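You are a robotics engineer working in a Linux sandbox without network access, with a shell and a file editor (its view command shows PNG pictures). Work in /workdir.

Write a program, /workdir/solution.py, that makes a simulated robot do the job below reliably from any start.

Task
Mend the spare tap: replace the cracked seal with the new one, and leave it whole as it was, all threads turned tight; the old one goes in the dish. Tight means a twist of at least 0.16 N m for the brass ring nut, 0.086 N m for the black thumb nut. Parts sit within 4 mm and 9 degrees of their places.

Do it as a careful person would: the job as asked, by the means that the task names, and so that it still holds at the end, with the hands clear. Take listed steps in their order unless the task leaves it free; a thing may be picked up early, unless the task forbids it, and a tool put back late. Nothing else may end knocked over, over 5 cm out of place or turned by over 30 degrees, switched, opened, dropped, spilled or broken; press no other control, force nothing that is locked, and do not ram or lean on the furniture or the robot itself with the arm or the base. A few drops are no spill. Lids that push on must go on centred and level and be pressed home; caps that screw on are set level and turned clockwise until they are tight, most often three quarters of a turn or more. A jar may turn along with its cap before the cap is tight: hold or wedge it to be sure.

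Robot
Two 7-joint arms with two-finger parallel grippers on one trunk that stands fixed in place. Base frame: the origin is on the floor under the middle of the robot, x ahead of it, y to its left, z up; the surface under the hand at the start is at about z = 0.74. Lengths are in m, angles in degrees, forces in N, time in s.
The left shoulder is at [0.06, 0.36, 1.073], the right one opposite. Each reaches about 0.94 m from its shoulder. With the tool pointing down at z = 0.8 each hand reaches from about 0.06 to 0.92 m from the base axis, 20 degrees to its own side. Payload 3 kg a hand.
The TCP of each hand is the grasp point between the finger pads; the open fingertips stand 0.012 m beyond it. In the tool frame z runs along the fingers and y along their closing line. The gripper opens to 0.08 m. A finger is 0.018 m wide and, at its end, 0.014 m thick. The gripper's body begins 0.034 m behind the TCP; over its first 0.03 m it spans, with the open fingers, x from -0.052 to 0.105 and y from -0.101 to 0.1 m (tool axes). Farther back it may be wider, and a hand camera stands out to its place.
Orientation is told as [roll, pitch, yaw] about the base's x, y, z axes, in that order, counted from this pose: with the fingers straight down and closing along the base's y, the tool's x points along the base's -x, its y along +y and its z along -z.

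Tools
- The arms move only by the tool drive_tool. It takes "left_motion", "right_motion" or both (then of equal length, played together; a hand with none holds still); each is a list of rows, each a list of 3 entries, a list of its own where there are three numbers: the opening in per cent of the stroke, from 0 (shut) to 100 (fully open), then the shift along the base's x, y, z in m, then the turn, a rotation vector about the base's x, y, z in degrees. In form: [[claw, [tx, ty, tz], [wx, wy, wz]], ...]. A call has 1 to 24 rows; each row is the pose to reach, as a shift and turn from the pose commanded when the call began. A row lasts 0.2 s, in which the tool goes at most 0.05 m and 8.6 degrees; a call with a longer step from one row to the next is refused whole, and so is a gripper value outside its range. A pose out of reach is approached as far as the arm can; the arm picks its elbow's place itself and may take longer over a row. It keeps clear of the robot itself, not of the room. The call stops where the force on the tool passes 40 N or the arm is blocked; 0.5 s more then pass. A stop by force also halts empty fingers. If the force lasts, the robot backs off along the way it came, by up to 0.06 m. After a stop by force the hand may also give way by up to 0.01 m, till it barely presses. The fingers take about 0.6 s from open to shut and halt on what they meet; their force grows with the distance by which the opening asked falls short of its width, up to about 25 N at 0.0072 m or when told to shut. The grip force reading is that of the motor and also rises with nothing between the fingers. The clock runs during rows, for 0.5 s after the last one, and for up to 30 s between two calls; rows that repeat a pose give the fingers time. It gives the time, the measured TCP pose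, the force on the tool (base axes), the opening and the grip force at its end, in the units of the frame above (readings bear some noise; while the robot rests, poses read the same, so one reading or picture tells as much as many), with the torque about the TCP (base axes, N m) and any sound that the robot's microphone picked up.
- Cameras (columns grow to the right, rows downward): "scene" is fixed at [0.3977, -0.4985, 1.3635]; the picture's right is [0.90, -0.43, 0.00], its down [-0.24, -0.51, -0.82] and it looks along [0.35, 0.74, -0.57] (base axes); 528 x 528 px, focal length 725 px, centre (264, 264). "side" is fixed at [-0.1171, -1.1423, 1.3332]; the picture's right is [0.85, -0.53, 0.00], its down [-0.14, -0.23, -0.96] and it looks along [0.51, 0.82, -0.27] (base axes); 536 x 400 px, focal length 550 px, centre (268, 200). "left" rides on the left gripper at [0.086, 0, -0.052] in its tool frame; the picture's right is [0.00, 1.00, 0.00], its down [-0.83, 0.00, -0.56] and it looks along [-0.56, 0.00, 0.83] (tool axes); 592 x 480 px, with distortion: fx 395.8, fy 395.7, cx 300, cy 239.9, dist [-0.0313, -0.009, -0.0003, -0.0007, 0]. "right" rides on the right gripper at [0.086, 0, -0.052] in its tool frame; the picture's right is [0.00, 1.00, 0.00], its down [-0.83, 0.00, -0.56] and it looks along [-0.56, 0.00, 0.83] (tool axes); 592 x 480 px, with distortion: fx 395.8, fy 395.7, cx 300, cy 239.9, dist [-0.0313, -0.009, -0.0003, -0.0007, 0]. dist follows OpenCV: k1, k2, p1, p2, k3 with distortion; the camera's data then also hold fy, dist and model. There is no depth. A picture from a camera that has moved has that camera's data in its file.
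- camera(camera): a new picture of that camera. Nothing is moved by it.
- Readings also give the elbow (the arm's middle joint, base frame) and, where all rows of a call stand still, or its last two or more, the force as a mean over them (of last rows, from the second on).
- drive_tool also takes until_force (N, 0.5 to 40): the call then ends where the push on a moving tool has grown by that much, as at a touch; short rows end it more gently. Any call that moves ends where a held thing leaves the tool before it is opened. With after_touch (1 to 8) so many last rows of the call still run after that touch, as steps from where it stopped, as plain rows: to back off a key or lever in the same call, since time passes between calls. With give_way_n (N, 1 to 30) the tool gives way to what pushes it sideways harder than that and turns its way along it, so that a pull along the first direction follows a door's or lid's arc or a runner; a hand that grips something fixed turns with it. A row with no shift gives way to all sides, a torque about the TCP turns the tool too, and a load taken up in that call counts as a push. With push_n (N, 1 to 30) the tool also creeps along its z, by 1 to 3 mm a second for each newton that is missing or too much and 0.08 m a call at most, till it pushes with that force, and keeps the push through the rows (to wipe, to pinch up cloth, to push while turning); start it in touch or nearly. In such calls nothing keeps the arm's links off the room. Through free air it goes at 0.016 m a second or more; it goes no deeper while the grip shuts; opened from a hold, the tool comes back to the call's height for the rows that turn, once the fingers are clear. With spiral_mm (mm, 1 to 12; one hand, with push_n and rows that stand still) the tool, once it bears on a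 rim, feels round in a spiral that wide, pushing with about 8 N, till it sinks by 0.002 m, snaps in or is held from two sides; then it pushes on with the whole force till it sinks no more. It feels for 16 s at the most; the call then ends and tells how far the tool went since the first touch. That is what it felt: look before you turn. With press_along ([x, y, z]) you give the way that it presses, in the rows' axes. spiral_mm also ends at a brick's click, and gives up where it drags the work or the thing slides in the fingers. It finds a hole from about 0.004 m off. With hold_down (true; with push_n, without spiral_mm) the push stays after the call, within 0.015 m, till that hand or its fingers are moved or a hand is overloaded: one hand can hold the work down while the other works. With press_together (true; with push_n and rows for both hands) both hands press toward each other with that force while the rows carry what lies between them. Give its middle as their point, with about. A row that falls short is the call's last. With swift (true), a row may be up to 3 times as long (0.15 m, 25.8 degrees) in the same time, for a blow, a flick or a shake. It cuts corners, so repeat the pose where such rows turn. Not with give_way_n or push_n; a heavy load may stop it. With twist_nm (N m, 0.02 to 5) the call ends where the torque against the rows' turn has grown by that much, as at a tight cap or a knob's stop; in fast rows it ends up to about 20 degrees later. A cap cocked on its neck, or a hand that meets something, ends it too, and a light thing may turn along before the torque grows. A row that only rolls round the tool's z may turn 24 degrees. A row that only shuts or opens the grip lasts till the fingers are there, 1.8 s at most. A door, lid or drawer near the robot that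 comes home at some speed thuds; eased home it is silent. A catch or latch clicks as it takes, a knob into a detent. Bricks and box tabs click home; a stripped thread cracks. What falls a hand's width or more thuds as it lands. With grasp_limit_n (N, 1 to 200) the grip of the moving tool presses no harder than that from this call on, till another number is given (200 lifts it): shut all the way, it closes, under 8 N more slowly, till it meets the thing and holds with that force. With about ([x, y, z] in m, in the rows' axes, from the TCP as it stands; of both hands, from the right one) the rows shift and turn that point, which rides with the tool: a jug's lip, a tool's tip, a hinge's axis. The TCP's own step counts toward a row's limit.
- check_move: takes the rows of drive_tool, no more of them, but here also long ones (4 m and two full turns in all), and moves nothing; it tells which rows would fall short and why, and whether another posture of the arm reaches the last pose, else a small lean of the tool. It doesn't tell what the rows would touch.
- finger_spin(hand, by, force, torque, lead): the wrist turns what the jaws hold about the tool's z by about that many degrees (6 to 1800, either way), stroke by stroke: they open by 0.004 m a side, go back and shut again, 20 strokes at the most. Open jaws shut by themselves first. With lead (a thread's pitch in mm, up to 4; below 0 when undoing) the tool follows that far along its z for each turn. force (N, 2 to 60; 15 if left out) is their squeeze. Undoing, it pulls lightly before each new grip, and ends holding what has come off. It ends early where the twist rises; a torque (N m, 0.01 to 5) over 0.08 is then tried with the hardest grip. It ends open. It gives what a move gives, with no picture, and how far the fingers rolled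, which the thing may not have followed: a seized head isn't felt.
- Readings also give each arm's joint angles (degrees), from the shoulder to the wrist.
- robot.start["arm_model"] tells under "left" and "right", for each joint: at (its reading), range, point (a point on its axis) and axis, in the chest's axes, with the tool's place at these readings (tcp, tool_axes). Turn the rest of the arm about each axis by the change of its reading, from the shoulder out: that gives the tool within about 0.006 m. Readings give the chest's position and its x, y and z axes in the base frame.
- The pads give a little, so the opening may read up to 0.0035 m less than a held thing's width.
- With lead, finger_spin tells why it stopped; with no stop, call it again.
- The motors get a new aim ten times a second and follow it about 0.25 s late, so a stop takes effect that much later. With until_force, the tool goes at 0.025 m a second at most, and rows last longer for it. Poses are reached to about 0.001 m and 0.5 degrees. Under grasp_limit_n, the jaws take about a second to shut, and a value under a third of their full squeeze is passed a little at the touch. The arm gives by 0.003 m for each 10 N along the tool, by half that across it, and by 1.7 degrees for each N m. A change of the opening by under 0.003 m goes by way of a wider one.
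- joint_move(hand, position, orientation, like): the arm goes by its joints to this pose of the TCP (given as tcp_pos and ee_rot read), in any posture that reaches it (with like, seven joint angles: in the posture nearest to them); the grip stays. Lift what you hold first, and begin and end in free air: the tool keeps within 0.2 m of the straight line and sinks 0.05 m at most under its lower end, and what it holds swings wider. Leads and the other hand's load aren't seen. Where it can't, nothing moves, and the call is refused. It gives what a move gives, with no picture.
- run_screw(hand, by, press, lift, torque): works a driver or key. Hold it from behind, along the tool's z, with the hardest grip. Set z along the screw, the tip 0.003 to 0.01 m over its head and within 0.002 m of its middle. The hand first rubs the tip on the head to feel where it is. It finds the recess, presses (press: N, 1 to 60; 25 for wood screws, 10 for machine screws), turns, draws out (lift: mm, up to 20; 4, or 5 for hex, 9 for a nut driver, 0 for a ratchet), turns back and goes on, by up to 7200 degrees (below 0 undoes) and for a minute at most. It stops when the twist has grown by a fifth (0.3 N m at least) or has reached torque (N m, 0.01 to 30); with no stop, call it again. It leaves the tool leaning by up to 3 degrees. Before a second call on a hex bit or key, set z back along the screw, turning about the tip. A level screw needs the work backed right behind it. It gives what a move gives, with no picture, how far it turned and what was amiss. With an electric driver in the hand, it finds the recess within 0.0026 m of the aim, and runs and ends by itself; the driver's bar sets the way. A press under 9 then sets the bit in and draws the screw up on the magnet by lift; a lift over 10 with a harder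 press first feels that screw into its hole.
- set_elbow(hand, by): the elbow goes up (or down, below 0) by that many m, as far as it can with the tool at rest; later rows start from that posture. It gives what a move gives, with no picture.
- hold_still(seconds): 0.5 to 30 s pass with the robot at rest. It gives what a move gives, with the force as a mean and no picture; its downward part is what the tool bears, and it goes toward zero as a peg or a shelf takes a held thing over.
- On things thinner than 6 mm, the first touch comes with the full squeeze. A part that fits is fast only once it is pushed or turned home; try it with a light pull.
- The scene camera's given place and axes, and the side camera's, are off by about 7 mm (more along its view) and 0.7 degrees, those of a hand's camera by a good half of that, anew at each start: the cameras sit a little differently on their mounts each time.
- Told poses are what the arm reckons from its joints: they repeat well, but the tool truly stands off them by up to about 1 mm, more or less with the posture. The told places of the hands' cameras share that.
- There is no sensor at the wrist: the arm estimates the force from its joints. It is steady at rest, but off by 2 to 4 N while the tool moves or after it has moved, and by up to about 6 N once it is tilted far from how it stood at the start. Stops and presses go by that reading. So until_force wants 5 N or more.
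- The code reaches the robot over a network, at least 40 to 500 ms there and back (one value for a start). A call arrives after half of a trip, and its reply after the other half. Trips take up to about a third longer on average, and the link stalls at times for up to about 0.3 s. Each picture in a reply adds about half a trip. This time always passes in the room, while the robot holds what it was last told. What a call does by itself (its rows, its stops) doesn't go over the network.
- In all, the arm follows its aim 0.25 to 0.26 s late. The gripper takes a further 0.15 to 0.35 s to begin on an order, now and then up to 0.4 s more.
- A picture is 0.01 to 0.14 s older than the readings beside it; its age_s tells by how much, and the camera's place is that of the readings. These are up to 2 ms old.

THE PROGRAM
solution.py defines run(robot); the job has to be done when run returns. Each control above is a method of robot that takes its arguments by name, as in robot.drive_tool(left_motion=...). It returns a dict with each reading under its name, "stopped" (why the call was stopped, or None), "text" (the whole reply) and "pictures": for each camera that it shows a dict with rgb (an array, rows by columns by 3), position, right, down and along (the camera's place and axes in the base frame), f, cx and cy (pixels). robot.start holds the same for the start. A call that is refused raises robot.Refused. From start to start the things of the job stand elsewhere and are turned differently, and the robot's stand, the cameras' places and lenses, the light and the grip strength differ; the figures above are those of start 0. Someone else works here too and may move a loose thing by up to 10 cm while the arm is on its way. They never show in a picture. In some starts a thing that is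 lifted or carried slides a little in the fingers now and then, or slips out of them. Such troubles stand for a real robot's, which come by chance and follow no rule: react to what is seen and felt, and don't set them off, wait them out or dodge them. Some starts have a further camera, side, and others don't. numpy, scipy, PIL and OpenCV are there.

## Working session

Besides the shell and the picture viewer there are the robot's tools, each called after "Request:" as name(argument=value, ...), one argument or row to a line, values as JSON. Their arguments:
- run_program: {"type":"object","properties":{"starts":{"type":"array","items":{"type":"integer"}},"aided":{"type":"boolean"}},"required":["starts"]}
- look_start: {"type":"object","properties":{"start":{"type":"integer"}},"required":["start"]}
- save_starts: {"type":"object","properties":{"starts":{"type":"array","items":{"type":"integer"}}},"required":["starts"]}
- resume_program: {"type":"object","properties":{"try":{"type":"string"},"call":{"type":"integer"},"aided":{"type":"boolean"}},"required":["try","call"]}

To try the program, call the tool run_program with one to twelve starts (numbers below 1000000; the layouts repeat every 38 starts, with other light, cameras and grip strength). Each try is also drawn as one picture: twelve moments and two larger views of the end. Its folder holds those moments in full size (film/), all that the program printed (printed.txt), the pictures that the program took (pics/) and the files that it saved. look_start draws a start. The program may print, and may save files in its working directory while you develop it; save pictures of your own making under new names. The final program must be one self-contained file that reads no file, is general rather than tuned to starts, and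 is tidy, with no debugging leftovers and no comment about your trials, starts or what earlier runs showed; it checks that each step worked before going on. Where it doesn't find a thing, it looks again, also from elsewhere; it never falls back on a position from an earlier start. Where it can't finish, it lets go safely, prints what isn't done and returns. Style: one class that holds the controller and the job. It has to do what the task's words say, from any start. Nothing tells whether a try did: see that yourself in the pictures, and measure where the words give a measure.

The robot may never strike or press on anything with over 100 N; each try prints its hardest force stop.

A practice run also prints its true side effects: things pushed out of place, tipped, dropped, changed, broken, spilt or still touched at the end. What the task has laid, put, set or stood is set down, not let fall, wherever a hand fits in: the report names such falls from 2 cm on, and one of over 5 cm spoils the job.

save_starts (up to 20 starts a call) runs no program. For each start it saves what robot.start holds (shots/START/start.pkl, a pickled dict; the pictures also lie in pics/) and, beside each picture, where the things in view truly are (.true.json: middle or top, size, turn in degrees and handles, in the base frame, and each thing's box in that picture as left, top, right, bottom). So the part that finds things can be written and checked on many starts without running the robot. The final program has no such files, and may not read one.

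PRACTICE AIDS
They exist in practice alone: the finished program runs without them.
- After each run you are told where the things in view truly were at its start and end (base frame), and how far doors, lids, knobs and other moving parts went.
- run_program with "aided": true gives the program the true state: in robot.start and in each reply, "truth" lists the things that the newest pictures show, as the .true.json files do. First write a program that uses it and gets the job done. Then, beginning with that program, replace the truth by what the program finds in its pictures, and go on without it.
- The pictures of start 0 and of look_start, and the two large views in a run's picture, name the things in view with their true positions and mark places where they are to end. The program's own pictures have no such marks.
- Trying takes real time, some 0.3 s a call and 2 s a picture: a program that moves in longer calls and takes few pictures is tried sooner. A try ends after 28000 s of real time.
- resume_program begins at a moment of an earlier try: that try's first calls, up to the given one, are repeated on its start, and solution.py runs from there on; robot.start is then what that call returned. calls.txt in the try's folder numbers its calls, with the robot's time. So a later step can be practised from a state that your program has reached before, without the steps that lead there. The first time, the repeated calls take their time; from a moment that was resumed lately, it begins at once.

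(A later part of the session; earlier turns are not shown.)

```bash
cd /workdir; wc -l src/*.py; cat mk.sh; cat src/y_grips.py
```

```text
  339 src/a_geom.py
  136 src/b_models.py
 1026 src/c_job.py
   12 src/y_exp.py
   53 src/y_grips.py
   31 src/y_stress.py
    5 src/y_survey.py
   37 src/y_thumb.py
   63 src/z_dev.py
 1702 total
#!/bin/bash
cd /workdir
cat src/a_geom.py src/b_models.py src/c_job.py > core.py
if [ "$1" = final ]; then cp core.py solution.py; else cat core.py src/z_dev.py $1 > solution.py; fi
python3 -m pyflakes core.py 2>/dev/null; python3 -c "import core"


def run(robot):
    p = _Proxy(robot); m = TapMender(p)
    rng = np.random.default_rng(int(p.start['pictures']['scene']['rgb'].sum()) % 100000)
    m.move_right_hand_aside()
    if not m.persist(m.survey): return
    m.reserve_places()
    for name in STACK:
        if not m.persist(m.remove, name): return
    m.persist(m.gather)
    def label(name, k):
        h = THINGS[name].grips[k]
        return f'{name} {k} at{_f(h.hand[:3, 3] * 1e3, 0)} y{yaw_of(h.hand):.0f} lean{Rotation.from_matrix(h.hand[:3, :3]).as_euler("ZYX", degrees=True)[1]:.0f}'
    def test(name, k):
        hold = THINGS[name].grips[k]; n0 = p.n
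        try:
            if not m.pick(name, [hold]):
                _l('>> TEST', label(name, k), 'BLOCKED' if m.missed else 'NOROOM'); m.missed.clear(); return
            w = m.width(); g = m.grasp.copy(); m.measure_grasp(m.look()); d = gap(np.linalg.inv(g), np.linalg.inv(m.grasp))
            n1 = p.n
            m.park(THINGS[name].grips[0])
            _l('>> TEST', label(name, k), f'OK w{w*1e3:.1f} off {d[0]:.1f} {d[1]:.1f} calls {n1 - n0} {p.n - n1}')
        except RuntimeError as e:
            _l('>> TEST', label(name, k), 'FAIL', e); m.missed.clear()
            m.persist(lambda: (m.back_off(), m.fetch(name, THINGS[name].grips[0]), m.park()))
    def wall(name):
        k = {'dome': 5, 'ring nut': 5, 'thumb nut': 5, 'new seal': 5}[name]; hold = THINGS[name].grips[k]
        if not m.pick(name, [hold]): return
        C = m.clutter[(m.clutter[:, 0] > m.tap[0, 3] + 0.04) & (m.clutter[:, 1] > m.tap[1, 3] + 0.1)]
        foot = np.median([C[C[:, 1] == y, 0].min() for y in np.unique(C[:, 1])]); r = np.abs(THINGS[name].model[:, :2]).max()
        for y in rng.permutation(np.arange(0.13, 0.27, 0.01)):
            where = pose((foot - r - 0.004, m.tap[1, 3] + y, m.tap[2, 3]), -yaw_of(m.grasp))
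            obs = m.obstacles(name, slope=BACK_SLOPE)
            if m.reachable(where @ m.grasp) and room(obs, placed(where @ m.grasp, hand_points(hold.open))) and all(np.linalg.norm((o - where)[:2, 3]) > 0.07 for o in m.lying.values()): break
        else:
            _l('>> WALL', name, 'no place'); m.park(); return
        m.set_down(where); n0 = p.n; m.back_off()
        ok = m.persist(m.fetch, name, THINGS[name].grips[0])
        _l('>> WALL', name, _p(where), 'foot', round(foot, 3), ok, 'calls', p.n - n0)
        if m.held: m.park(THINGS[name].grips[0])
    names = ['new seal', 'spout', 'ring nut', 'dome', 'handle', 'thumb nut', 'spout', 'handle']
    done = 0
    for _ in range(60):
        name = names[rng.integers(len(names))]; k = int(rng.integers(1, len(THINGS[name].grips)))
        if name not in m.lying or m.held or m.choose_grasp(name, [THINGS[name].grips[k]]) is None: continue
        test(name, k); done += 1
        if done == 9: break
    name = ['dome', 'ring nut', 'thumb nut', 'new seal'][rng.integers(4)]
    try: wall(name)
    except RuntimeError as e: _l('>> WALL', name, 'FAIL', e)
    m.persist(m.withdraw)
    _l('tap', _p(m.tap))
```

```bash
cd /workdir; cat src/a_geom.py src/b_models.py
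```

```text
"""Mends the spare tap: takes it apart, swaps the seal and builds it up again.

The left hand does the work and finds everything with its own camera, by fitting edge models of
the parts to the pictures. A pose is a 4 x 4 matrix in the base frame. Hand poses have z up the
wrist and the camera on the -x side, so that the identity is "fingers straight down".
"""
from itertools import cycle
from types import SimpleNamespace

import cv2
import numpy as np
from scipy.optimize import least_squares
from scipy.spatial import cKDTree
from scipy.spatial.transform import Rotation

MM = 0.001
UP = np.array([0.0, 0.0, 1.0])


# ---------------------------------------------------------------- poses

def pose(position=(0, 0, 0), yaw=0.0, lean=0.0):
    matrix = np.eye(4)
    matrix[:3, :3] = Rotation.from_euler("yz", [lean, yaw], degrees=True).as_matrix()
    matrix[:3, 3] = position
    return matrix


def nudged(matrix, step):
    """The pose shifted by step[:3] (m) and turned about its origin by step[3:] (rad)."""
    result = matrix.copy()
    result[:3, 3] += step[:3]
    result[:3, :3] = cv2.Rodrigues(np.asarray(step[3:], float))[0] @ matrix[:3, :3]
    return result


def raised(matrix, by):
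    return nudged(matrix, [0, 0, by, 0, 0, 0])


def placed(matrix, points):
    return np.asarray(points, float) @ matrix[:3, :3].T + matrix[:3, 3]


def yaw_of(matrix):
    """The turn about the vertical, counted within the span that the left wrist can roll through."""
    return wrapped(np.degrees(np.arctan2(-matrix[0, 1], matrix[1, 1])) + 50) - 50


def tilt_of(matrix):
    return np.degrees(np.arccos(np.clip(matrix[2, 2], -1, 1)))


def heading(degrees):
    angle = np.radians(degrees)
    return np.stack([np.cos(angle), np.sin(angle), np.zeros_like(angle)], -1)


def wrapped(degrees, period=360.0):
    return (degrees + period / 2) % period - period / 2


def unit(vectors):
    return vectors / (np.linalg.norm(vectors, axis=-1, keepdims=True) + 1e-12)


def rotation_between(start, end):
    return Rotation.from_matrix(end[:3, :3] @ start[:3, :3].T).as_rotvec(degrees=True)


def gap(first, second):
    """Distance (mm) and angle (degrees) between two poses."""
    return np.linalg.norm(first[:3, 3] - second[:3, 3]) / MM, np.linalg.norm(rotation_between(first, second))


def course(start, end, stride=0.04, swing=8.0):
    """Poses from start to end, at most stride (m) and swing (degrees) apart."""
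    ends = np.array([[*p[:3, 3], yaw_of(p), *rotation_between(pose(), pose(yaw=-yaw_of(p)) @ p)] for p in (start, end)])
    change = ends[1] - ends[0]
    count = int(max(np.linalg.norm(change[:3]) / stride, np.linalg.norm(change[3:]) / swing)) + 1
    return [pose(row[:3], row[3]) @ nudged(pose(), [0, 0, 0, *np.radians(row[4:])])
            for row in np.linspace(*ends, count + 1)[1:]]


# ---------------------------------------------------------------- edge models
# A model has one row per edge point: place, tangent, the normals of the two faces that meet
# there, and whether the edge is sharp (else it shows only as an outline). Sizes are in mm.

def circle(radius, height, x=0.0, y=0.0, count=48):
    return radius * heading(np.arange(count) * 360.0 / count) + [x, y, height]


def polygon(corners, height, spacing=2.5):
    corners = np.array([(x, y, height) for x, y in corners], float)
    sides = zip(corners, np.roll(corners, -1, 0))
    return np.vstack([np.linspace(a, b, max(1, round(np.linalg.norm(b - a) / spacing)), endpoint=False)
                      for a, b in sides])


def rectangle(length, width, height, x=0.0, corner=0.0, spacing=2.5):
    turns = np.linspace(0, 90, 4) if corner else [0]
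    corners = [(x + sx * (length / 2 - corner), sy * (width / 2 - corner)) + corner * heading(start + turn)[:2]
               for start, sx, sy in ((0, 1, 1), (90, -1, 1), (180, -1, -1), (270, 1, -1)) for turn in turns]
    return polygon(corners, height, spacing)


def loft(*loops, rims=True):
    """Edges of the surface through anticlockwise loops, given up the outside and in over the top."""
    loops = np.array(loops) * MM
    along = np.roll(loops, -1, 1) - loops
    middle = loops + along / 2
    faces = unit(np.cross(along[:-1] + along[1:], np.diff(middle, axis=0)))
    top, sharp = np.tile(UP, (loops.shape[1], 1)), np.ones((loops.shape[1], 1))
    bore = len(faces) and loops[-1, 0, 2] < loops[-2, 0, 2]
    beside = [faces[0] if len(faces) else top, *faces, faces[-1] if bore else top]
    rows = [np.hstack([middle[k], unit(along[k]), beside[k], beside[k + 1], sharp])
            for k in range(len(loops) if rims else 0)]
    for lower, upper, face in zip(loops, loops[1:], faces):
        before = np.roll(face, 1, 0)
        crease = np.sum(face * before, 1, keepdims=True) < 0.75
        count = int(np.linalg.norm(upper[0] - lower[0]) / (2.5 * MM))
        rows += [np.hstack([lower + (upper - lower) * (k + 0.5) / count, unit(upper - lower), face, before, crease])
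                 for k in range(count)]
    return np.vstack(rows)


def lathe(*profile):
    return loft(*[circle(radius, height) for radius, height in profile])


def pipe(radius, *course):
    """Outline of a pipe whose middle runs through these (x, z) points."""
    rows = []
    for a, b in zip(course, course[1:]):
        a, b = np.array([a[0], 0.0, a[1]]), np.array([b[0], 0.0, b[1]])
        section = circle(radius, 0, count=32) @ np.array([np.cross([0, 1, 0], unit(b - a)), [0, 1, 0], unit(b - a)])
        rows.append(loft(a + section, b + section, rims=False))
    return np.vstack(rows)


def visible(model, where, eye):
    """Places and tangents of the model's edges that face an eye."""
    sight = (eye - where[:3, 3]) @ where[:3, :3] - model[:, :3]
    first, second = (np.sum(sight * model[:, k:k + 3], 1) > 0 for k in (6, 9))
    shown = model[np.where(model[:, 12] > 0, first | second, first ^ second)]
    return shown[:, :3], shown[:, 3:6]


# ---------------------------------------------------------------- pictures

def make_view(picture):
    """A picture with its camera and the gradients of its brightness and colour."""
    told = np.eye(4)
    told[:3, :3] = Rotation.from_matrix(np.array([picture[k] for k in ("right", "down", "along")]).T).as_matrix()
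    told[:3, 3] = picture["position"]
    logs = np.log(cv2.GaussianBlur(picture["rgb"].astype(np.float32), (0, 0), 0.8) + 16)
    colour = logs @ np.float32([[0.33, 0.5, 0.25], [0.34, 0, -0.5], [0.33, -0.5, 0.25]])
    slopes = np.dstack([cv2.Scharr(colour, -1, 1, 0), cv2.Scharr(colour, -1, 0, 1)]) / 32
    grain = float(np.percentile(np.linalg.norm(slopes, axis=2), 25))
    return SimpleNamespace(told=told, camera=told, colour=colour, slopes=slopes, faint=max(0.008, 2.5 * grain),
                           focal=np.array([picture["f"], picture.get("fy", picture["f"])]),
                           centre=np.array([picture["cx"], picture["cy"]]),
                           lens=picture.get("dist", np.zeros(5)), clear=np.ones(colour.shape[:2], np.float32))


def project(view, points, camera=None):
    camera = view.camera if camera is None else camera
    local = (points - camera[:3, 3]) @ camera[:3, :3]
    x, y = np.moveaxis(np.clip(local[..., :2] / np.maximum(local[..., 2:], 1e-6), -1.2, 1.2), -1, 0)
    k1, k2, p1, p2, k3 = view.lens
    r = x * x + y * y
    gain = 1 + r * (k1 + r * (k2 + r * k3))
    bent = [x * gain + 2 * p1 * x * y + p2 * (r + 2 * x * x), y * gain + p1 * (r + 2 * y * y) + 2 * p2 * x * y]
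    return np.stack(bent, -1) * view.focal + view.centre


def sample(image, pixels):
    pixels = np.asarray(pixels, np.float32)
    if image.ndim == 3 and image.shape[2] > 4:
        return np.concatenate([sample(np.ascontiguousarray(half), pixels) for half in np.dsplit(image, 2)], -1)
    if pixels.ndim == 2:
        return sample(image, pixels[None])[0]
    return cv2.remap(image, pixels[..., 0], pixels[..., 1], cv2.INTER_LINEAR)


def crossings(view, pixels, normals, reach):
    """Strength and offset of the picture's edges that cross each normal within reach pixels."""
    offsets = np.arange(-reach - 1, reach + 2, dtype=float)
    line = pixels[:, None] + offsets[:, None] * normals[:, None]
    slopes = sample(view.slopes, line)
    nx, ny = normals[:, :1, None], normals[:, 1:, None]
    across = np.linalg.norm(slopes[..., :3] * nx + slopes[..., 3:] * ny, axis=2)
    along = np.linalg.norm(slopes[..., 3:] * nx - slopes[..., :3] * ny, axis=2)
    before, here, after = across[:, :-2], across[:, 1:-1], across[:, 2:]
    peak = (here > before) & (here >= after)
    strength = peak * here ** 2 / (here ** 2 + view.faint ** 2 + 9 * along[:, 1:-1] ** 2)
    shift = np.clip(0.5 * (after - before) / np.maximum(2 * here - before - after, 1e-9), -0.5, 0.5)
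    return strength * sample(view.clear, line[:, 1:-1]), offsets[1:-1] + shift


def align(views, model, state, spread, search=True):
    """Fit a model to the views' edges; gives the unknowns and the share of edges that are met.

    state(unknowns) gives the model's pose and each view's camera. The unknowns start at zero and
    are expected within their spread.
    """
    spread, found = np.asarray(spread, float), np.zeros(len(spread))
    random = np.random.default_rng(0)
    for stage, blur in enumerate((2.0, 1.5, 1.0, 0.8)):
        states = [state(found + step) for step in np.vstack([0 * spread, np.diag(spread * 0.01)])]
        lines, in_view = [], 0.0
        for k, view in enumerate(views):
            where, camera = states[0][0], states[0][1][k]
            points, tangents = visible(model, where, camera[:3, 3])
            pixels = project(view, placed(where, points), camera)
            inside = sample(view.clear, pixels) > 0.99
            in_view = max(in_view, inside.mean())
            if inside.sum() >= 8:
                points, tangents, pixels = points[inside], tangents[inside], pixels[inside]
                ahead = project(view, placed(where, points + tangents * 1e-4), camera)
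                normals = unit(ahead - pixels) @ [[0, 1], [-1, 0]]
                moves = [np.sum((project(view, placed(w, points), c[k]) - pixels) * normals, 1) for w, c in states[1:]]
                lines.append((view, pixels, normals, np.array(moves).T * 100))
        if not lines:
            return found, 0.0
        jacobian = np.vstack([line[3] for line in lines])
        wide = search and stage < 2
        scale = (1.0, 0.3)[stage] if wide else 0.0
        reach = int(np.clip(2.2 * scale * np.percentile(np.linalg.norm(jacobian, axis=1), 90), 5, 45))
        strength, offset = (np.vstack(part) for part in zip(*[crossings(*line[:3], reach) for line in lines]))
        prior = found / spread
        guesses = np.zeros((1, len(spread)))
        if wide:
            guesses = best_guesses(strength, jacobian, prior, scale, blur, random)
        step, share, _ = max((settle(strength, offset, jacobian, prior, guess, blur) for guess in guesses),
                             key=lambda result: result[2])
        found = found + step * spread
    return found, share * min(1.0, in_view / 0.7)


def best_guesses(strength, jacobian, prior, scale, blur, random):
    """A few promising steps, from random trials that close in on the best ones."""
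    reach = strength.shape[1] // 2
    offsets = np.arange(-reach, reach + 1)
    table = np.max(strength[:, None, :] * np.exp(-0.5 * ((offsets[:, None] - offsets) / blur) ** 2), axis=2)
    rows = np.arange(len(table))
    whiten = np.linalg.cholesky(np.linalg.inv(jacobian.T @ jacobian / len(table) / (2 * blur) ** 2
                                              + np.eye(len(prior)) / (0.5 * scale) ** 2))

    def worth(steps):
        columns = np.clip(np.rint(steps @ jacobian.T).astype(int) + reach, 0, 2 * reach)
        return table[rows, columns].mean(1) - 0.004 * np.sum((steps + prior) ** 2, 1)

    steps = random.normal(size=(1500, len(prior))) * scale * random.uniform(0.2, 1.0, (1500, 1))
    steps = steps[np.argsort(-worth(steps))[:24]]
    for size in (1.0, 0.7, 0.5):
        trials = steps[:, None] + random.normal(size=(len(steps), 24, len(prior))) @ whiten.T * size
        trials[:, 0] = steps
        steps = trials[np.arange(len(steps)), worth(trials.reshape(-1, len(prior))).reshape(len(steps), -1).argmax(1)]
    return steps[np.argsort(-worth(steps))[:5]]


def settle(strength, offset, jacobian, prior, step, blur):
    """Robust least squares from a step to the nearest edges."""
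    for _ in range(8):
        pull = strength * np.exp(-0.5 * ((offset - (jacobian @ step)[:, None]) / blur) ** 2)
        weight = pull.max(1)
        target = np.sum(pull ** 2 * offset, 1) / (np.sum(pull ** 2, 1) + 1e-12)
        weighted = jacobian.T * weight / (2 * blur) ** 2
        step = np.linalg.solve(weighted @ jacobian + np.eye(len(step)), weighted @ target - prior)
    return step, weight.mean(), weight.mean() - 0.004 * np.sum((step + prior) ** 2)


def fit(views, model, guess, spread, search=True):
    """The model's pose near a guess; spread is in mm and degrees for the six freedoms."""
    spread = np.r_[np.array(spread[:3]) * MM, np.radians(spread[3:])]
    free = np.eye(6)[:, spread > 0]
    cameras = [view.camera for view in views]
    found, share = align(views, model, lambda x: (nudged(guess, free @ x), cameras), spread[spread > 0], search)
    return nudged(guess, free @ found), share


def best(fits):
    return max(fits, key=lambda result: result[1])


def scan(view, model, centre, radius, yaws, count):
    """Likely poses of a model that stands upright within radius of centre, best first."""
    cell = 1.25 * MM
    level = model[(np.abs(model[:, 5]) < 0.1) & (model[:, 12] > 0) & (np.maximum(model[:, 8], model[:, 11]) > 0.9)]
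    level = level[level[:, 2] > level[:, 2].max() - 3.5 * MM]
    height = level[:, 2].mean()
    half = int(np.abs(level[:, :2]).max() * 1.42 / cell) + 2
    steps = np.arange(-half - int(radius / cell), half + int(radius / cell) + 1) * cell
    grid = np.stack([*np.meshgrid(steps, steps, indexing="ij"), np.full((len(steps),) * 2, height)], -1) + centre
    pixels = project(view, grid)
    flat = sample(cv2.GaussianBlur(view.colour, (0, 0), 0.7), pixels)
    gx, gy = cv2.Scharr(flat, -1, 0, 1) / 32, cv2.Scharr(flat, -1, 1, 0) / 32
    gain = cv2.erode(sample(view.clear, pixels), np.ones((5, 5))) / (np.sum(gx * gx + gy * gy, 2) + 4 * view.faint ** 2)
    field = [np.sum(gy * gy - gx * gx, 2) * gain, np.sum(-2 * gx * gy, 2) * gain]
    scores, turns = np.full(gain.shape, -1.0), np.zeros(gain.shape)
    for yaw in yaws:
        cells = tuple(np.rint(placed(pose(yaw=yaw), level[:, :3])[:, :2] / cell).astype(int).T + half)
        doubled = 2 * (np.arctan2(level[:, 4], level[:, 3]) + np.radians(yaw))
        score = 0
        for channel, weights in zip(field, (np.cos(doubled), np.sin(doubled))):
            kernel = np.zeros((2 * half + 1,) * 2, np.float32)
            np.add.at(kernel, cells, weights / len(level))
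            score = score + cv2.filter2D(channel, -1, kernel, borderType=cv2.BORDER_CONSTANT)
        turns[score > scores] = yaw
        scores = np.maximum(scores, score)
    scores[np.linalg.norm(grid[..., :2] - centre[:2], axis=2) > radius] = -1
    peaks = np.argwhere((scores == cv2.dilate(scores, np.ones((7, 7)))) & (scores > 0.15))
    peaks = peaks[np.argsort(-scores[tuple(peaks.T)])[:count]]
    return [pose(grid[i, j] - height * UP, turns[i, j]) for i, j in peaks]


def table_spot(view, height):
    """Where the middle of the picture meets a level surface."""
    eye, along = view.camera[:3, 3], view.camera[:3, 2]
    return eye + along * (height - eye[2]) / along[2]


def table_hue(view):
    """The hue of the upper middle of a picture, where the table lies when the hand is before the tap."""
    return np.median(view.colour[100:240, 150:450, 1:], (0, 1))


def bare_table(view, grey):
    """Mask of the picture's largest smooth patch that has the table's hue."""
    smooth = cv2.GaussianBlur(view.colour, (0, 0), 1.5)
    slope = np.linalg.norm(np.dstack([cv2.Scharr(smooth, -1, 1, 0), cv2.Scharr(smooth, -1, 0, 1)]), axis=2) / 32
    plain = (slope < 0.022) & (np.linalg.norm(smooth[..., 1:] - grey, axis=2) < 0.075) & (view.clear > 0)
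    return largest_patch(cv2.morphologyEx(plain.astype(np.uint8), cv2.MORPH_OPEN, np.ones((5, 5)))).astype(np.float32)


def largest_patch(mask):
    _, labels, sizes, _ = cv2.connectedComponentsWithStats(mask, connectivity=4)
    return mask * (labels == np.argmax(np.r_[0, sizes[1:, cv2.CC_STAT_AREA]]))


# ---------------------------------------------------------------- the tap, its parts and the hand

PLATE = np.vstack([loft(rectangle(99.4, 129.4, 0.5, spacing=4), rectangle(99.4, 129.4, 15.3, spacing=4))]
                  + [loft(circle(3.9, 17, x, y, 16)) for x in (-38, 38) for y in (-53, 53)])
POST = np.vstack([lathe((18, 96.3), (16, 98.3)), lathe((13.2, 98.5), (13.2, 105.7), (11.2, 107.7)),
                  lathe((8.7, 107.7), (8.7, 112))])
DISH_RIM = rectangle(99.4, 84.4, 20, corner=12, spacing=4)
DISH = loft(DISH_RIM * [0.945, 0.935, 0.075], DISH_RIM, DISH_RIM * [0.945, 0.935, 1.1])
SEAL = lathe((25, 0), (25, 9), (20.8, 9), (19.6, 7.7), (19.6, 1.2))
TUBE = pipe(8.1, (26, 23), (45, 23), (90, 57), (125, 57), (140, 45), (140, 1))
SPOUT = np.vstack([lathe((25, 0), (25, 45.5), (24.5, 46), (20.8, 46), (19.6, 44.8), (19.6, 1.2)), TUBE])
HEXAGON = 26 * heading(np.arange(6) * 60.0)[:, :2]
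RING = np.vstack([loft(polygon(HEXAGON, 0), polygon(HEXAGON, 12)), lathe((18, 12), (18, 0))])
DOME = np.vstack([lathe((23.7, 0), (23.7, 7.7)), lathe((13.5, 12.5), (13.5, 1)),
                  loft(circle(23.7, 7.7), circle(22, 10.3), circle(19, 12.3), rims=False)])
LEVER = np.vstack([loft(rectangle(68, 15.7, 2.3, x=47.7), rectangle(68, 15.7, 7, x=47.7)),
                   loft(rectangle(65.5, 11.6, 9, x=46.7))])
HANDLE = np.vstack([lathe((14.3, 0), (14.3, 11), (13.6, 12)), loft(rectangle(9.7, 9.7, 12, spacing=1.5)), LEVER])
THUMB = lathe((10.5, 0.3), (10.5, 12.5), (9, 14))
UPTURNED_THUMB = np.vstack([lathe((10.5, 1.5), (10.5, 13.8)), loft(circle(3.2, 13.8, count=16))])

# A seal sits too deep on the post for an upright hand, so the hand leans beside the post.
LEAN_YAW = 120.0
# At this yaw the wrist can swing the hand from leaning back to leaning far forward.
TIP_YAW = -130.0


def grip(place, width, yaw=0.0, lean=0.0, spare=16.0, stance=LEAN_YAW - 180):
    """A way to hold a part: the hand's pose in its frame, the widths held and open, and a round part's usual turn."""
    return SimpleNamespace(hand=pose(np.array(place) * MM, yaw, lean), open=(width + spare) * MM,
                           least=(0.9 * width - 2) * MM, most=(1.13 * width + 2) * MM, stance=stance)


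def leaning(place, width, yaws=(0,), spare=12.0, leans=(0, 15, -15, 30, -22)):
    """Upright and leaning grips with the fingertips at a place of a part, to get it out of a tight spot."""
    return [grip(place + 9 * np.sin(np.radians(lean)) * heading(yaw) + 2.5 * bool(lean) * UP, width, yaw, lean, spare)
            for lean in leans for yaw in yaws]


def thing(model, turn, arm=None, score=0.33, upturned=None, **details):
    """A thing that looks the same after a turn by so many degrees (0: after any turn).

    Its arm, if it has one, shows which way it points; a fit must reach its score to count.
    Parts of the tap have, in mm above the table: seat, the height of their underside when home;
    mouth, the heights between which they find their way onto the post; rest, how far they slide down.
    grips[0] is the grip for work on the tap, the others serve to shift a part on the table.
    """
    shapes = [model] if upturned is None else [model, upturned]
    return SimpleNamespace(model=model, shapes=shapes, turn=turn, arm=arm, score=score, **details)


RIM_GRIP = grip((0, 21.5, 14), 7.0, spare=9)
SEAL_GRIPS = [grip((5, 0, 16), 48.7, lean=50, stance=LEAN_YAW), *leaning((0, 0, 14), 48.7, spare=16),
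              *leaning((0, 21.5, 14), 7.0, (0, 180), 9), *leaning((0, 21.5, 16.5), 7.0, (0, 180), 5, leans=[0])]
SPOUT_GRIPS = [grip((55, 0, 32), 16.8, spare=22), *leaning((55, 0, 32), 16.8, (0, 180)),
               *leaning((41, 0, 24), 16.8, (0, 180)), *leaning((21.5, 0, 46), 7.0, (90, -90))]
RING_GRIPS = [grip((0, 0, 14), 44.5, spare=22), *leaning((0, 0, 14), 44.5), *leaning((0, 20.2, 14), 4.5, (0, 180), 11)]
DOME_GRIPS = [grip((0, 0, 13), 46.2), *leaning((0, 0, 13.5), 46.2),
              *leaning((0, 16.8, 14), 13.0, (0, 180), 6, leans=[0])]
HANDLE_GRIPS = [grip((0, 0, 14), 27.2, yaw=180), *leaning((0, 0, 14), 27.2, (0, 180, 30, -30, 150, -150)),
                *leaning((35, 0, 14), 15.0, (0, 180)), *leaning((65, 0, 14), 15.0, (0, 180))]
THUMB_GRIPS = [grip((0, 0, 14.5), 20.0), *leaning((0, 0, 14.5), 20.0),
               grip((5, 0, 17), 20.0, lean=50, spare=10, stance=LEAN_YAW)]
TIP_GRIPS = [grip((0, 0, 17), 20.0, lean=lean, spare=8, stance=TIP_YAW) for lean in (-22, 50)]
THINGS = {
    "plate": thing(PLATE, 180),
    "dish": thing(DISH, 180),
    "old seal": thing(SEAL, 0, seat=31, mouth=(88, 82.5), rest=31, grips=SEAL_GRIPS),
    "new seal": thing(SEAL, 0, seat=31, mouth=(88, 82.5), rest=31, grips=SEAL_GRIPS),
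    "spout": thing(SPOUT, 360, TUBE, seat=40, mouth=(88, 82), rest=40, grips=SPOUT_GRIPS),
    "ring nut": thing(RING, 60, seat=86, mouth=(100, 94.5), rest=95, grips=RING_GRIPS, pitch=1.5, twist=0.3),
    "dome": thing(DOME, 0, score=0.37, seat=98, mouth=(108, 102), rest=98, grips=DOME_GRIPS),
    "handle": thing(HANDLE, 360, LEVER, score=0.3, seat=112, mouth=(124.5, 118), rest=112.5, grips=HANDLE_GRIPS),
    "thumb nut": thing(THUMB, 0, score=0.42, seat=124, mouth=(135, 129.5), rest=130, grips=THUMB_GRIPS,
                       pitch=1.0, twist=0.16, upturned=UPTURNED_THUMB),
}
# The coloured things: the way in which their colour differs from the table's, and points that show it.
HUES = {"plate": ((1, 0), circle(42, 16)), "dish": ((0.8, 0.6), DISH_RIM * [0.9, 0.9, 0.5]),
        "new seal": ((-1, 0), np.vstack([circle(22.8, 9), circle(22.8, 5)]))}
STACK = ["thumb nut", "handle", "dome", "ring nut", "spout"]
NUTS = ("thumb nut", "ring nut")
PLATE_TOP = 15.5 * MM
DISH_FLOOR = 4 * MM
STUD_TOP = 133.5 * MM
THUMB_TOP = 138 * MM
FINGERTIP = 12 * MM


def block(xs, ys, zs):
    """Points on the faces of a box, given by its bounds in mm."""
    axes = [np.linspace(low, high, int((high - low) / 9) + 2) for low, high in (xs, ys, zs)]
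    points = np.stack(np.meshgrid(*axes), -1).reshape(-1, 3)
    return points[((points == points.min(0)) | (points == points.max(0))).any(1)] * MM


HAND_BODY = np.vstack([block((-20, 20), (-101, 101), (34, 70)), block((-32, 32), (-101, 101), (70, 110)),
                       block((20, 52), (-45, 45), (44, 110)), block((-106, -20), (-24, 24), (48, 90)),
                       block((-45, 45), (-45, 45), (110, 250))])
CAMERA_EDGE = np.array([-106, 0, 34]) * MM
FINGER = np.vstack([block((-9, 9), (0, 14), (-12, 6)), block((-10, 10), (4, 26), (6, 20)),
                    block((-12, 12), (10, 38), (20, 34))])


def fingers(opening):
    return [(FINGER + [0, opening / 2, 0]) * [1, side, 1] for side in (1, -1)]


def hand_points(opening):
    return np.vstack([HAND_BODY, *fingers(opening)])


# ---------------------------------------------------------------- room on the bench

CELL = 3 * MM
MAP_CORNER = np.array([0.0, -0.6])
MAP_SIZE = 500


def cells(points):
    indices = np.clip(((points[..., :2] - MAP_CORNER) / CELL).astype(int), 0, MAP_SIZE - 1)
    return indices[..., 0], indices[..., 1]


def relief(points):
    """Height maps of the points, grown by one to seven cells."""
    heights = np.full((MAP_SIZE, MAP_SIZE), -9, np.float32)
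    np.maximum.at(heights, cells(points), points[:, 2])
    discs = [cv2.getStructuringElement(cv2.MORPH_ELLIPSE, (2 * k + 1,) * 2) for k in range(1, 8)]
    return np.dstack([cv2.dilate(heights, disc) + (k + 1) * CELL for k, disc in enumerate(discs)])


def room(maps, points):
    """How far a body of points keeps clear of a relief; takes many bodies at once."""
    return (points[..., 2:].astype(np.float32) > maps[cells(points)]).all(-2).sum(-1) * CELL
```

```bash
cd /workdir; sed -n 1,520p src/c_job.py
```

```text
# ---------------------------------------------------------------- the controller and the job

TABLE_HEIGHT = 0.74
SHOULDER = np.array([0.06, 0.36, 1.073])
WRIST_HEIGHT = 0.207
WRIST_OFFSET = 0.088
REACH = 0.715
LEEWAY = 0.425
STROKE = 0.08
TOUCH = 7.0
PLAIN_TWIST = 0.5
HOVER = 0.075
CLEAR = 0.155
TRAVEL = 0.2
STRIDE = 0.025
ATTEMPTS = 6
# Things that stand behind the tap lean back by at least this much for their height.
BACK_SLOPE = 0.25
# Hand places from which to look for the tap.
VANTAGES = [(0.58, 0.2), (0.55, 0.07), (0.55, 0.35), (0.45, 0.2), (0.68, 0.2), (0.5, -0.1)]
# Hand places (from the tap's foot) and yaws from which the camera sees the bench.
LOOKOUTS = [((-0.17, -0.10, 0.26), 0), ((-0.19, 0.09, 0.29), 0), ((-0.17, 0.28, 0.26), 0),
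            ((-0.05, 0.26, 0.25), 0), ((-0.09, 0.22, 0.25), -90), ((-0.09, -0.07, 0.25), -90),
            ((-0.09, 0.0, 0.25), -180)]


def bearing(place):
    """The direction from the left shoulder to a place."""
    return np.degrees(np.arctan2(place[1] - SHOULDER[1], place[0] - SHOULDER[0]))


class TapMender:
    def __init__(self, robot):
        self.robot = robot
        self.reading = robot.start
        self.aim = self.hand()
        self.claw = 100.0
        self.mount = pose()
        self.vantages = cycle(VANTAGES)
        self.grey = None
        self.tap = None
        self.home = {}
        self.mounted = {}
        self.lying = {}
        self.lost = {}
        self.astray = []
        self.missed = []
        self.held = None
        self.grasp = None
        self.hold = None
        self.clutter = np.zeros((0, 3))
        self.ground = None
        self.bench = None
        self.brink = None
        self.reserved = {}

    # ------------------------------------------------------------ moving

    def hand(self):
        measured = pose(self.reading["left_tcp_pos"])
        measured[:3, :3] = Rotation.from_euler("xyz", self.reading["left_ee_rot"], degrees=True).as_matrix()
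        return measured

    def width(self):
        return self.reading["left_grip_width"]

    def drive(self, poses, **options):
        """Run through the poses; gives the reason if the arm stopped on the way."""
        for first in range(0, len(poses), 24):
            batch = poses[first:first + 24]
            rows = [[self.claw, (p[:3, 3] - self.aim[:3, 3]).tolist(), rotation_between(self.aim, p).tolist()]
                    for p in batch]
            self.reading = self.robot.drive_tool(left_motion=rows, **options)
            self.aim = batch[-1]
            if self.reading["stopped"]:
                measured = self.hand()
                nearest = min(batch, key=lambda p: sum(gap(p, measured)))
                self.aim = raised(nearest, measured[2, 3] - nearest[2, 3])
                if gap(self.aim, measured)[0] > 3 or "measured one" in self.reading["stopped"]:
                    self.aim = measured
                break
        self.check_hold()
        return self.reading["stopped"]

    def check_hold(self):
        if self.held and self.width() < self.hold.least:
            name, self.lost[self.held] = self.held, self.held_pose()
            self.held = None
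            raise RuntimeError(f"the {name} slipped out of the fingers")

    def move(self, *targets):
        """Go through free air, and let the measured pose correct the reckoning of the aim."""
        stops = [self.aim, *targets]
        stopped = self.drive([p for a, b in zip(stops, stops[1:]) for p in course(a, b)] + [targets[-1]])
        measured = self.hand()
        distance, angle = gap(self.aim, measured)
        if stopped or distance > 8 or angle > 5:
            self.aim = measured
            raise RuntimeError(f"the hand did not get there: {stopped or 'out of reach'}")
        share = 1.0 if distance > 1.2 or angle > 0.8 else 0.3
        error = np.r_[measured[:3, 3] - self.aim[:3, 3], np.radians(rotation_between(self.aim, measured))]
        self.aim = nudged(self.aim, share * error)

    def feel(self, target, stride=4 * MM):
        """Go slowly, and stop at a touch; tells whether there was one."""
        return bool(self.drive(course(self.aim, target, stride), until_force=TOUCH))

    def travel(self, target):
        """Go over the things on the bench to a pose; a held part stays low, where a slip does least harm."""
        if (tilt_of(self.aim) > 35) != (tilt_of(target) > 35):
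            via = pose(self.tap[:3, 3] + [-0.12, 0.05, TRAVEL], 40)
            start, end = (raised(p, max(0, via[2, 3] - p[2, 3])) for p in (self.aim, target))
            return self.move(start, via, end, target)
        path = [self.aim, *course(self.aim, target, STRIDE)]
        body = hand_points(max(self.width(), self.claw * STROKE / 100))
        if self.held:
            path = [raised(p, min(self.aim[2, 3], target[2, 3]) - p[2, 3]) for p in path]
            body = np.vstack([body, placed(np.linalg.inv(self.grasp), THINGS[self.held].model[:, :3])])
        points = np.array([placed(p, body) for p in path])
        lacking = (self.obstacles()[..., -1][cells(points)] - points[..., 2]).max(1).clip(0)
        steps = np.arange(len(path))
        rises = (lacking - STRIDE * np.abs(steps[:, None] - steps)).max(1)
        return self.move(*[raised(p, rise) for p, rise in zip(path, rises)], target)

    def carrying_height(self):
        """A height over the table that clears every loose thing, wherever it may have been moved."""
        return HOVER if "spout" in self.lying else 0.03

    def set_opening(self, opening):
        self.claw = float(np.clip(100 * opening / STROKE, 0, 100))
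        self.drive([self.aim])

    def shut(self):
        self.claw = 0.0
        self.drive([self.aim], grasp_limit_n=200)

    def close_on(self, name, hold, where):
        """Shut the fingers on a part that is at this pose."""
        self.shut()
        self.lying.pop(name, None)
        self.mounted.pop(name, None)
        if not hold.least < self.width() < hold.most:
            width, self.lost[name] = self.width(), where
            self.set_opening(max(hold.open, width + 8 * MM))
            raise RuntimeError(f"the fingers shut at {width / MM:.0f} mm, not on the {name}")
        self.held, self.hold = name, hold
        self.grasp = np.linalg.inv(where) @ self.hand()
        self.reserved.pop(name, None)

    def let_go(self):
        """Open the fingers; gives the pose at which the part is left."""
        where, self.held = self.held_pose(), None
        self.set_opening(self.hold.open)
        return where

    def held_pose(self):
        return self.hand() @ np.linalg.inv(self.grasp)

    def move_right_hand_aside(self):
        way = np.array([0.45, -0.42, 1.12]) - self.reading["right_tcp_pos"]
        count = int(np.linalg.norm(way) / 0.04) + 1
        rows = [[100, (way * (k + 1) / count).tolist(), [0, 0, 0]] for k in range(count)]
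        self.reading = self.robot.drive_tool(right_motion=rows)

    # ------------------------------------------------------------ seeing

    def look(self):
        reply = self.robot.camera(camera="left")
        self.reading = {**self.reading, **reply}
        self.check_hold()
        view = make_view(reply["pictures"]["left"])
        view.camera = view.told @ self.mount
        if not self.held:
            for finger in fingers(self.width()):
                outline = cv2.convexHull(project(view, placed(self.hand(), finger)).astype(np.int32))
                cv2.fillConvexPoly(view.clear, outline, 0)
            view.clear = cv2.erode(view.clear, np.ones((9, 9)))
        return view

    def has_hue(self, view, name, where):
        """Whether a coloured thing shows its own colour here; any other must not show the new seal's."""
        if name not in HUES:
            return not self.has_hue(view, "new seal", where)
        hue, points = HUES[name]
        tints = sample(view.colour, project(view, placed(where, points * MM)))[:, 1:] - self.grey
        return np.mean((tints @ hue > 0.08) & (unit(tints) @ hue > 0.8)) > 0.35

    @staticmethod
    def match(view, name, guess, spread):
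        """A thing's best fit near a guess, and its score; a hexagon is tried at several turns."""
        spec = THINGS[name]
        spread = (*spread[:5], spread[5] * bool(spec.turn))
        yaws = (0, 15, -15, 30) if spec.turn == 60 else (0,)
        return best([fit([view], shape, guess @ pose(yaw=yaw), spread) for yaw in yaws for shape in spec.shapes])

    def refine(self, view, name, guess, spread):
        """Like match, but with the thing farther off or tilted if that fits clearly better."""
        near = self.match(view, name, guess, spread)
        far, _ = self.match(view, name, guess, (3, 3, 3, 7, 7, 5))
        far = self.match(view, name, far, (1, 1, 1, 2, 2, 2))
        return far if far[1] > near[1] + 0.04 else near

    @staticmethod
    def pointing(views, name, where):
        """The pose of the spout or handle, turned about its hub to where its arm shows best."""
        return best([fit(views, THINGS[name].arm, where @ pose(yaw=yaw), (0, 0, 0, 0, 0, 4))
                     for yaw in range(0, 360, 12)])[0]

    def resembles(self, view, name, where):
        """Whether a fit also has the thing's colour and its arm."""
        arm = THINGS[name].arm
        return self.has_hue(view, name, where) and (
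            arm is None or fit([view], arm, where, (0.5, 0.5, 0.5, 0, 0, 0.5), search=False)[1] > 0.22)

    def floor(self, name, where):
        """Height of what lies under a thing: the plate, the dish or the table."""
        supports = [(self.tap, (50, 65), PLATE_TOP)]
        if name != "dish" and "dish" in self.lying:
            supports.append((self.lying["dish"], (45, 38), DISH_FLOOR))
        return self.tap[2, 3] + sum(height for support, half, height in supports
                                    if (np.abs(placed(np.linalg.inv(support), where[:3, 3])[:2]) / MM < half).all())

    def spot(self, view, name, centre, radius):
        """Poses and scores of what looks like this thing lying near centre, best first."""
        spec = THINGS[name]
        yaws = [0] if name == "spout" else np.arange(0, max(spec.turn, 1), 4)
        guesses = scan(view, spec.model, np.r_[centre[:2], self.tap[2, 3]], radius, yaws, 6)
        if np.linalg.norm(centre[:2] - self.tap[:2, 3]) < radius + 0.05:
            guesses += scan(view, spec.model, self.tap[:3, 3] + PLATE_TOP * UP, 0.08, yaws, 2)
        if name == "spout":
            guesses = [self.pointing([view], name, guess) for guess in guesses[:3]]
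        found = [best([fit([view], shape, guess, (1.5, 1.5, 0.7, 0, 0, 2 * bool(spec.turn))) for shape in spec.shapes])
                 for guess in guesses]
        found = [(where, score) for where, score in found
                 if score > 0.22 and self.resembles(view, name, where) and not self.taken(name, where)]
        return sorted(found, key=lambda result: -result[1])

    def spot_anywhere(self, view, name):
        return self.spot(view, name, table_spot(view, self.tap[2, 3]), 0.24)

    def verify(self, view, name, guess):
        """The pose of a thing that lies at the guess, flat or propped up on something; else None.

        Just where it was last seen, a thing also counts if it is partly hidden.
        """
        level = pose([*guess[:2, 3], self.floor(name, guess)], yaw_of(guess))
        where, score = self.match(view, name, level, (3, 3, 0.7, 0, 0, 4))
        propped, propped_score = self.refine(view, name, guess, (2, 2, 2, 3, 3, 3))
        sunk = placed(propped, THINGS[name].model[:, :3])[:, 2].min() < self.tap[2, 3] - 3 * MM
        if tilt_of(propped) > 7 and propped_score > score + 0.08 and not sunk:
            where, score = propped, propped_score
        else:
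            where[2, 3] = level[2, 3]
        unmoved = name in self.lying and gap(where, self.lying[name])[0] < 2
        return where if score > THINGS[name].score - 0.07 * unmoved and self.resembles(view, name, where) else None

    def confirm(self, view, name, guess):
        """The pose of a thing that lies at the guess or has been moved a little way, or None."""
        where = self.verify(view, name, guess)
        if where is None:
            others = [self.verify(view, name, other) for other, _ in self.spot(view, name, guess[:3, 3], 0.12)[:3]]
            where = next((other for other in others if other is not None), None)
        return where

    def taken(self, name, where):
        """Whether something else is known to be at this place, which a thing's own colour overrules."""
        others = [other for key, other in {**self.lying, "tap": self.tap}.items() if key not in (name, "dish")]
        return name not in HUES and (self.ground.query(where[:2, 3])[0] > 0.065
                                     or any(np.linalg.norm((other - where)[:2, 3]) < 0.02 for other in others))

    def lookouts(self):
        return [pose(self.tap[:3, 3] + place, yaw) for place, yaw in LOOKOUTS]

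    def search(self, name):
        """Look for a thing on the post and all over the bench, beginning near where it last was."""
        for record in (self.lying, self.mounted):
            if name in record:
                self.lost[name] = record.pop(name)
        last = self.lost.setdefault(name, self.tap)
        over_post = last[2, 3] > self.tap[2, 3] + 0.02 and np.linalg.norm((last - self.tap)[:2, 3]) < 0.06
        if over_post and self.find_on_post(name, last, 0.4):
            return
        doubtful = []
        for lookout in sorted(self.lookouts(), key=lambda p: gap(p @ pose((0.11, 0, -0.25)), last)[0]):
            self.travel(lookout)
            found = self.spot_anywhere(self.look(), name)
            if found and found[0][1] > THINGS[name].score + 0.06 and self.inspect(name, found.pop(0)[0]):
                return
            doubtful += found[:2]
        if over_post and self.find_on_post(name, last, 0.22):
            return
        doubtful.sort(key=lambda result: -result[1])
        if not any(self.inspect(name, guess) for guess, _ in doubtful[:6]):
            raise RuntimeError(f"the {name} is nowhere to be seen")

    def view_post(self):
        """A picture of the post from the side of an upright hand."""
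        self.travel(pose(self.tap[:3, 3] + (CLEAR + 0.025) * UP))
        return self.look()

    def find_on_post(self, name, last, least):
        """Whether a lost part shows on the post, home or at any other height, with at least this score."""
        view, home = self.view_post(), pose(self.home[name][:3, 3], yaw_of(last))
        seated = self.match(view, name, home, (0.7, 0.7, 2, 2, 2, 5))
        other = best([self.match(view, name, raised(home, rise), (1.5, 1.5, 2, 4, 4, 8))
                      for rise in np.arange(0, self.tap[2, 3] + STUD_TOP + 4 * MM - home[2, 3], 6 * MM)])
        where, score = other if other[1] > seated[1] + 0.08 else seated
        if score > least and self.resembles(view, name, where):
            self.mounted[name] = where
            del self.lost[name]
        return name in self.mounted

    def inspect(self, name, guess):
        """Take a close look at a place; tells whether the thing lies there."""
        middle = placed(guess, THINGS[name].model[:, :3]).mean(0)
        above = pose([*middle[:2], self.tap[2, 3] + CLEAR + 0.015], bearing(middle))
        lookouts = [above @ pose((-back, 0, 0)) for back in np.arange(0.02, 0.12, 0.02)]
        lookout = next(filter(self.reachable, lookouts), None)
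        if lookout is None:
            return False
        self.travel(lookout)
        return self.note(name, self.confirm(self.look(), name, guess))

    def note(self, name, where):
        """Record where a thing was seen to lie, if it was."""
        if where is not None:
            self.lying[name] = where
            self.lost.pop(name, None)
        return where is not None

    def locate(self, name):
        """Make sure of where a loose thing lies now."""
        if name not in self.lying or not self.inspect(name, self.lying[name]):
            self.search(name)
        return self.lying[name]

    def measure_grasp(self, view):
        """Find out how the part sits in the fingers, as it may have slid."""
        where, score = self.refine(view, self.held, self.held_pose(), (1.2, 1.2, 0.7, 0.6, 0.6, 1.5))
        if score > 0.2:
            self.grasp = np.linalg.inv(where) @ self.hand()
        return score > 0.2

    def see_mounted(self, view, name):
        """The pose of a part that ought to be on the post."""
        where, score = self.match(view, name, self.mounted[name], (0.7, 0.7, 2, 2, 2, 5))
        if score < 0.2:
            self.lost[name] = self.mounted.pop(name)
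            raise RuntimeError(f"the {name} does not show on the tap")
        return where

    # ------------------------------------------------------------ survey

    def plate_in(self, view, centre, radius, yaws):
        """The pose of the tap's base plate as one view shows it, or None; glare may hide its colour."""
        found = [fit([view], PLATE, guess, (2, 2, 5, 0, 0, 2))
                 for rise in (-0.01, 0, 0.01) for guess in scan(view, PLATE, centre + rise * UP, radius, yaws, 3)]
        found = [(where, score + 0.12 * self.has_hue(view, "plate", where)) for where, score in found]
        return best(found)[0] if found and best(found)[1] > 0.44 else None

    def find_plate(self):
        """Look for the tap afresh, each time from another place."""
        self.mount = pose()
        for _ in VANTAGES:
            self.move(pose((*next(self.vantages), TABLE_HEIGHT + 0.31)))
            view = self.look()
            self.grey = table_hue(view)
            where = self.plate_in(view, table_spot(view, TABLE_HEIGHT), 0.25, np.arange(-90, 90, 3))
            if where is not None:
                self.tap = pose([*where[:2, 3], TABLE_HEIGHT], yaw_of(where))
                return
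        raise RuntimeError("the tap is nowhere to be seen")

    def adjust(self, views, change):
        """Correct the camera's seat on the hand and the tap's place."""
        self.mount, self.tap = nudged(self.mount, change[:6]), nudged(self.tap, change[6:])
        for view in views:
            view.camera = view.told @ self.mount

    def reconcile(self, views):
        """Bring roughly into agreement where each of the views shows the plate."""
        points = PLATE[::20, :3]
        spread = np.r_[np.array([5, 5, 8]) * MM, np.radians([0.5] * 3), 0.02, 0.02, 0.1 * MM, np.radians([0.2, 0.2, 2])]
        seen = [(view, self.plate_in(view, self.tap[:3, 3], 0.05, yaw_of(self.tap) + np.array([-2, 0, 2])))
                for view in views]
        seen = [(view, project(view, placed(where, points))) for view, where in seen if where is not None]

        def misfit(x):
            mount, tap = nudged(self.mount, (x * spread)[:6]), nudged(self.tap, (x * spread)[6:])
            errors = [project(view, placed(tap, points), view.told @ mount) - pixels for view, pixels in seen]
            return np.r_[np.ravel(errors) / 2, x / 2]

        self.adjust(views, least_squares(misfit, np.zeros(12), loss="soft_l1").x * spread)

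    def calibrate(self, views, model, doubt):
        """Fit the tap's place and the camera's seat on the hand to the views together."""
        spread = np.r_[np.full(3, 3 * MM * doubt), np.radians([0.5 * doubt] * 3),
                       4 * MM * doubt, 4 * MM * doubt, 0.1 * MM, np.radians([0.2, 0.2, 1])]

        def state(x):
            return nudged(self.tap, x[6:]), [view.told @ nudged(self.mount, x[:6]) for view in views]

        found, score = align(views, model, state, spread)
        self.adjust(views, found)
        return score

    def survey(self):
        """Find the tap, learn how its parts stand, and map the bench."""
        self.find_plate()
        wide = []
        for lookout in self.lookouts():
            self.move(lookout)
            wide.append(self.look())
        whole = np.vstack([PLATE, THUMB + np.r_[0, 0, THINGS["thumb nut"].seat * MM, np.zeros(10)]])
        self.grey = table_hue(wide[1])
        self.reconcile(wide)
        if self.calibrate(wide, whole, 0.7) < 0.3:
            raise RuntimeError("what was taken for the tap does not look like it from elsewhere")
        close = []
        for yaw in (-180, -90, 0, 60):
            self.move(pose(self.tap[:3, 3] + (THUMB_TOP + 0.03) * UP, yaw))
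            close.append(self.look())
        self.calibrate(wide + close, whole, 0.5)
        self.touch_tap()
        if self.calibrate(wide[:2] + wide[-2:] + close, whole, 0.4) < 0.35:
            raise RuntimeError("the pictures of the tap do not agree")
        self.tap = pose([*placed(self.tap, [0, 0, 0.11])[:2], self.tap[2, 3]], yaw_of(self.tap))
        for name in STACK + ["old seal", "new seal"]:
            self.home[name] = pose(self.tap[:3, 3] + THINGS[name].seat * MM * UP)
        for name in ("handle", "spout"):
            self.home[name] = self.pointing(wide[:2] + wide[-2:], name, self.home[name])
        self.mounted = {name: self.home[name] for name in STACK + ["old seal"]}
        for name in ("dish", "new seal"):
            found = [result for view in wide[:3] for result in self.spot_anywhere(view, name)]
            if found and best(found)[1] > THINGS[name].score:
                self.lying[name], _ = best(found)
            else:
                self.search(name)
        self.map_bench(wide)

    def touch_tap(self):
        """Take the tap's height from a touch on the thumb nut."""
        top = pose(placed(self.tap, [0, 0, THUMB_TOP + FINGERTIP]), yaw_of(self.aim))
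        self.set_opening(0)
        self.move(raised(top, 8 * MM))
        if not self.feel(raised(top, -10 * MM), 2 * MM):
            raise RuntimeError("the top of the tap is not where it was seen")
        error = self.hand()[2, 3] - top[2, 3]
        self.tap = raised(self.tap, error)
        self.move(raised(top, 0.02))
        self.set_opening(STROKE)

    def front_edge(self, views, masks):
        """How far the table reaches from the tap toward the robot: to the first line along which little is bare."""
        depths = np.arange(0.12, 0.32, 0.002)
        lines = placed(self.tap, [[(-depth, y, 0) for y in np.arange(-0.3, 0.3, 0.01)] for depth in depths])
        bare = sum(sample(mask, project(view, lines)).sum(1) for view, mask in zip(views, masks))
        seen = sum(sample(view.clear, project(view, lines)).sum(1) for view in views)
        return min(depths[bare <= 0.35 * seen], default=depths[-1])

    def map_bench(self, views):
        """Note where the table is bare, and take everything else on it as an obstacle."""
        cell = 0.01
        steps = [np.arange(-0.32, 0.12, cell), np.arange(-0.36, 0.46, cell), np.arange(0, 0.17, 2 * cell)]
        grid = np.stack(np.meshgrid(*steps, indexing="ij"), -1) + self.tap[:3, 3]
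        free = np.zeros(grid.shape[:3], bool)
        masks = [bare_table(view, self.grey) for view in views]
        for view, mask in zip(views, masks):
            free |= sample(mask, project(view, grid).reshape(len(grid), -1, 2)).reshape(free.shape) > 0.99
        ground = grid[:, :, 0]
        known = [placed(where, THINGS[name].model[:, :3]) for name, where in {**self.lying, "plate": self.tap}.items()]
        bare = free[:, :, 0].astype(np.uint8)
        for points in known:
            outline = cv2.convexHull(points[:, :2].astype(np.float32))
            inside = np.array([[cv2.pointPolygonTest(outline, tuple(p[:2]), True) for p in row] for row in ground])
            bare |= inside > -0.012
        depth = self.front_edge(views, masks)
        self.brink = self.tap[0, 3] - depth
        bare[placed(np.linalg.inv(self.tap), ground)[..., 0] < -depth] = 0
        bare = largest_patch(cv2.morphologyEx(bare, cv2.MORPH_CLOSE, np.ones((3, 3))))
        table = cv2.fillConvexPoly(np.zeros_like(bare), cv2.convexHull(cv2.findNonZero(bare)), 1)
        table = cv2.erode(table, np.ones((7, 7)))
        crowded = (bare == 0) & ((table > 0) | (ground[..., 0] > self.tap[0, 3]))
        self.clutter = grid[crowded[:, :, None] & ~free]
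        margin = cv2.distanceTransform(np.pad(bare, 1), cv2.DIST_L2, 5)[1:-1, 1:-1] * cell
        self.ground = cKDTree(ground[margin > 0.035, :2])
        self.bench = ground[(margin > 0.045) & (ground[..., 1] < self.tap[1, 3] + 0.33)]

    # ------------------------------------------------------------ planning

    def obstacles(self, *ignored, fitted=(), slope=0.0):
        """The relief of the bench; some parts may be taken as fitted already, and the back as sloping."""
        clutter = self.clutter.copy()
        clutter[:, 0] += slope * (clutter[:, 2] - self.tap[2, 3]) * (clutter[:, 0] > self.tap[0, 3] + 0.04)
        things = {**self.lying, **self.mounted, "plate": self.tap}
        things = [*things.items(), *[(name, self.home[name]) for name in fitted]]
        points = [placed(where, THINGS[name].model[:, :3]) for name, where in things if name not in ignored]
        post = [circle(radius, height) for radius, height in ((28, 30), (19, 98), (13, 108), (6, 122), (3, 134))]
        return relief(np.vstack([*points, placed(self.tap, np.vstack(post) * MM), clutter]))

    def reachable(self, hand, stance=LEAN_YAW, spare=0):
        """Whether the arm gets there, its wrist over the surveyed bench, with so many mm and degrees to spare."""
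        shoulder = placed(np.linalg.inv(hand), SHOULDER)
        wrist, camera = placed(hand, [WRIST_HEIGHT * UP, CAMERA_EDGE]) - self.tap[:3, 3]
        limits = np.array([max(0.035, hand[0, 3] - self.tap[0, 3] + 0.015), LEEWAY]) - spare * MM
        if (wrist[:2] > limits).any() or camera[2] < 5 * MM:
            return False
        if np.hypot(np.hypot(*shoulder[:2]) - WRIST_OFFSET, shoulder[2] - WRIST_HEIGHT) > REACH - spare * MM:
            return False
        if tilt_of(hand) > 35:
            return abs(yaw_of(hand) - stance) < 8
        return -198 + spare < yaw_of(hand) - bearing(hand[:3, 3]) < 88 - spare

    @staticmethod
    def stances(name, where):
        """The poses that describe a thing at this place equally well."""
        turn = THINGS[name].turn
        return [where @ pose(yaw=yaw - yaw_of(where) * (not turn)) for yaw in range(0, 360, turn or 15)]
```

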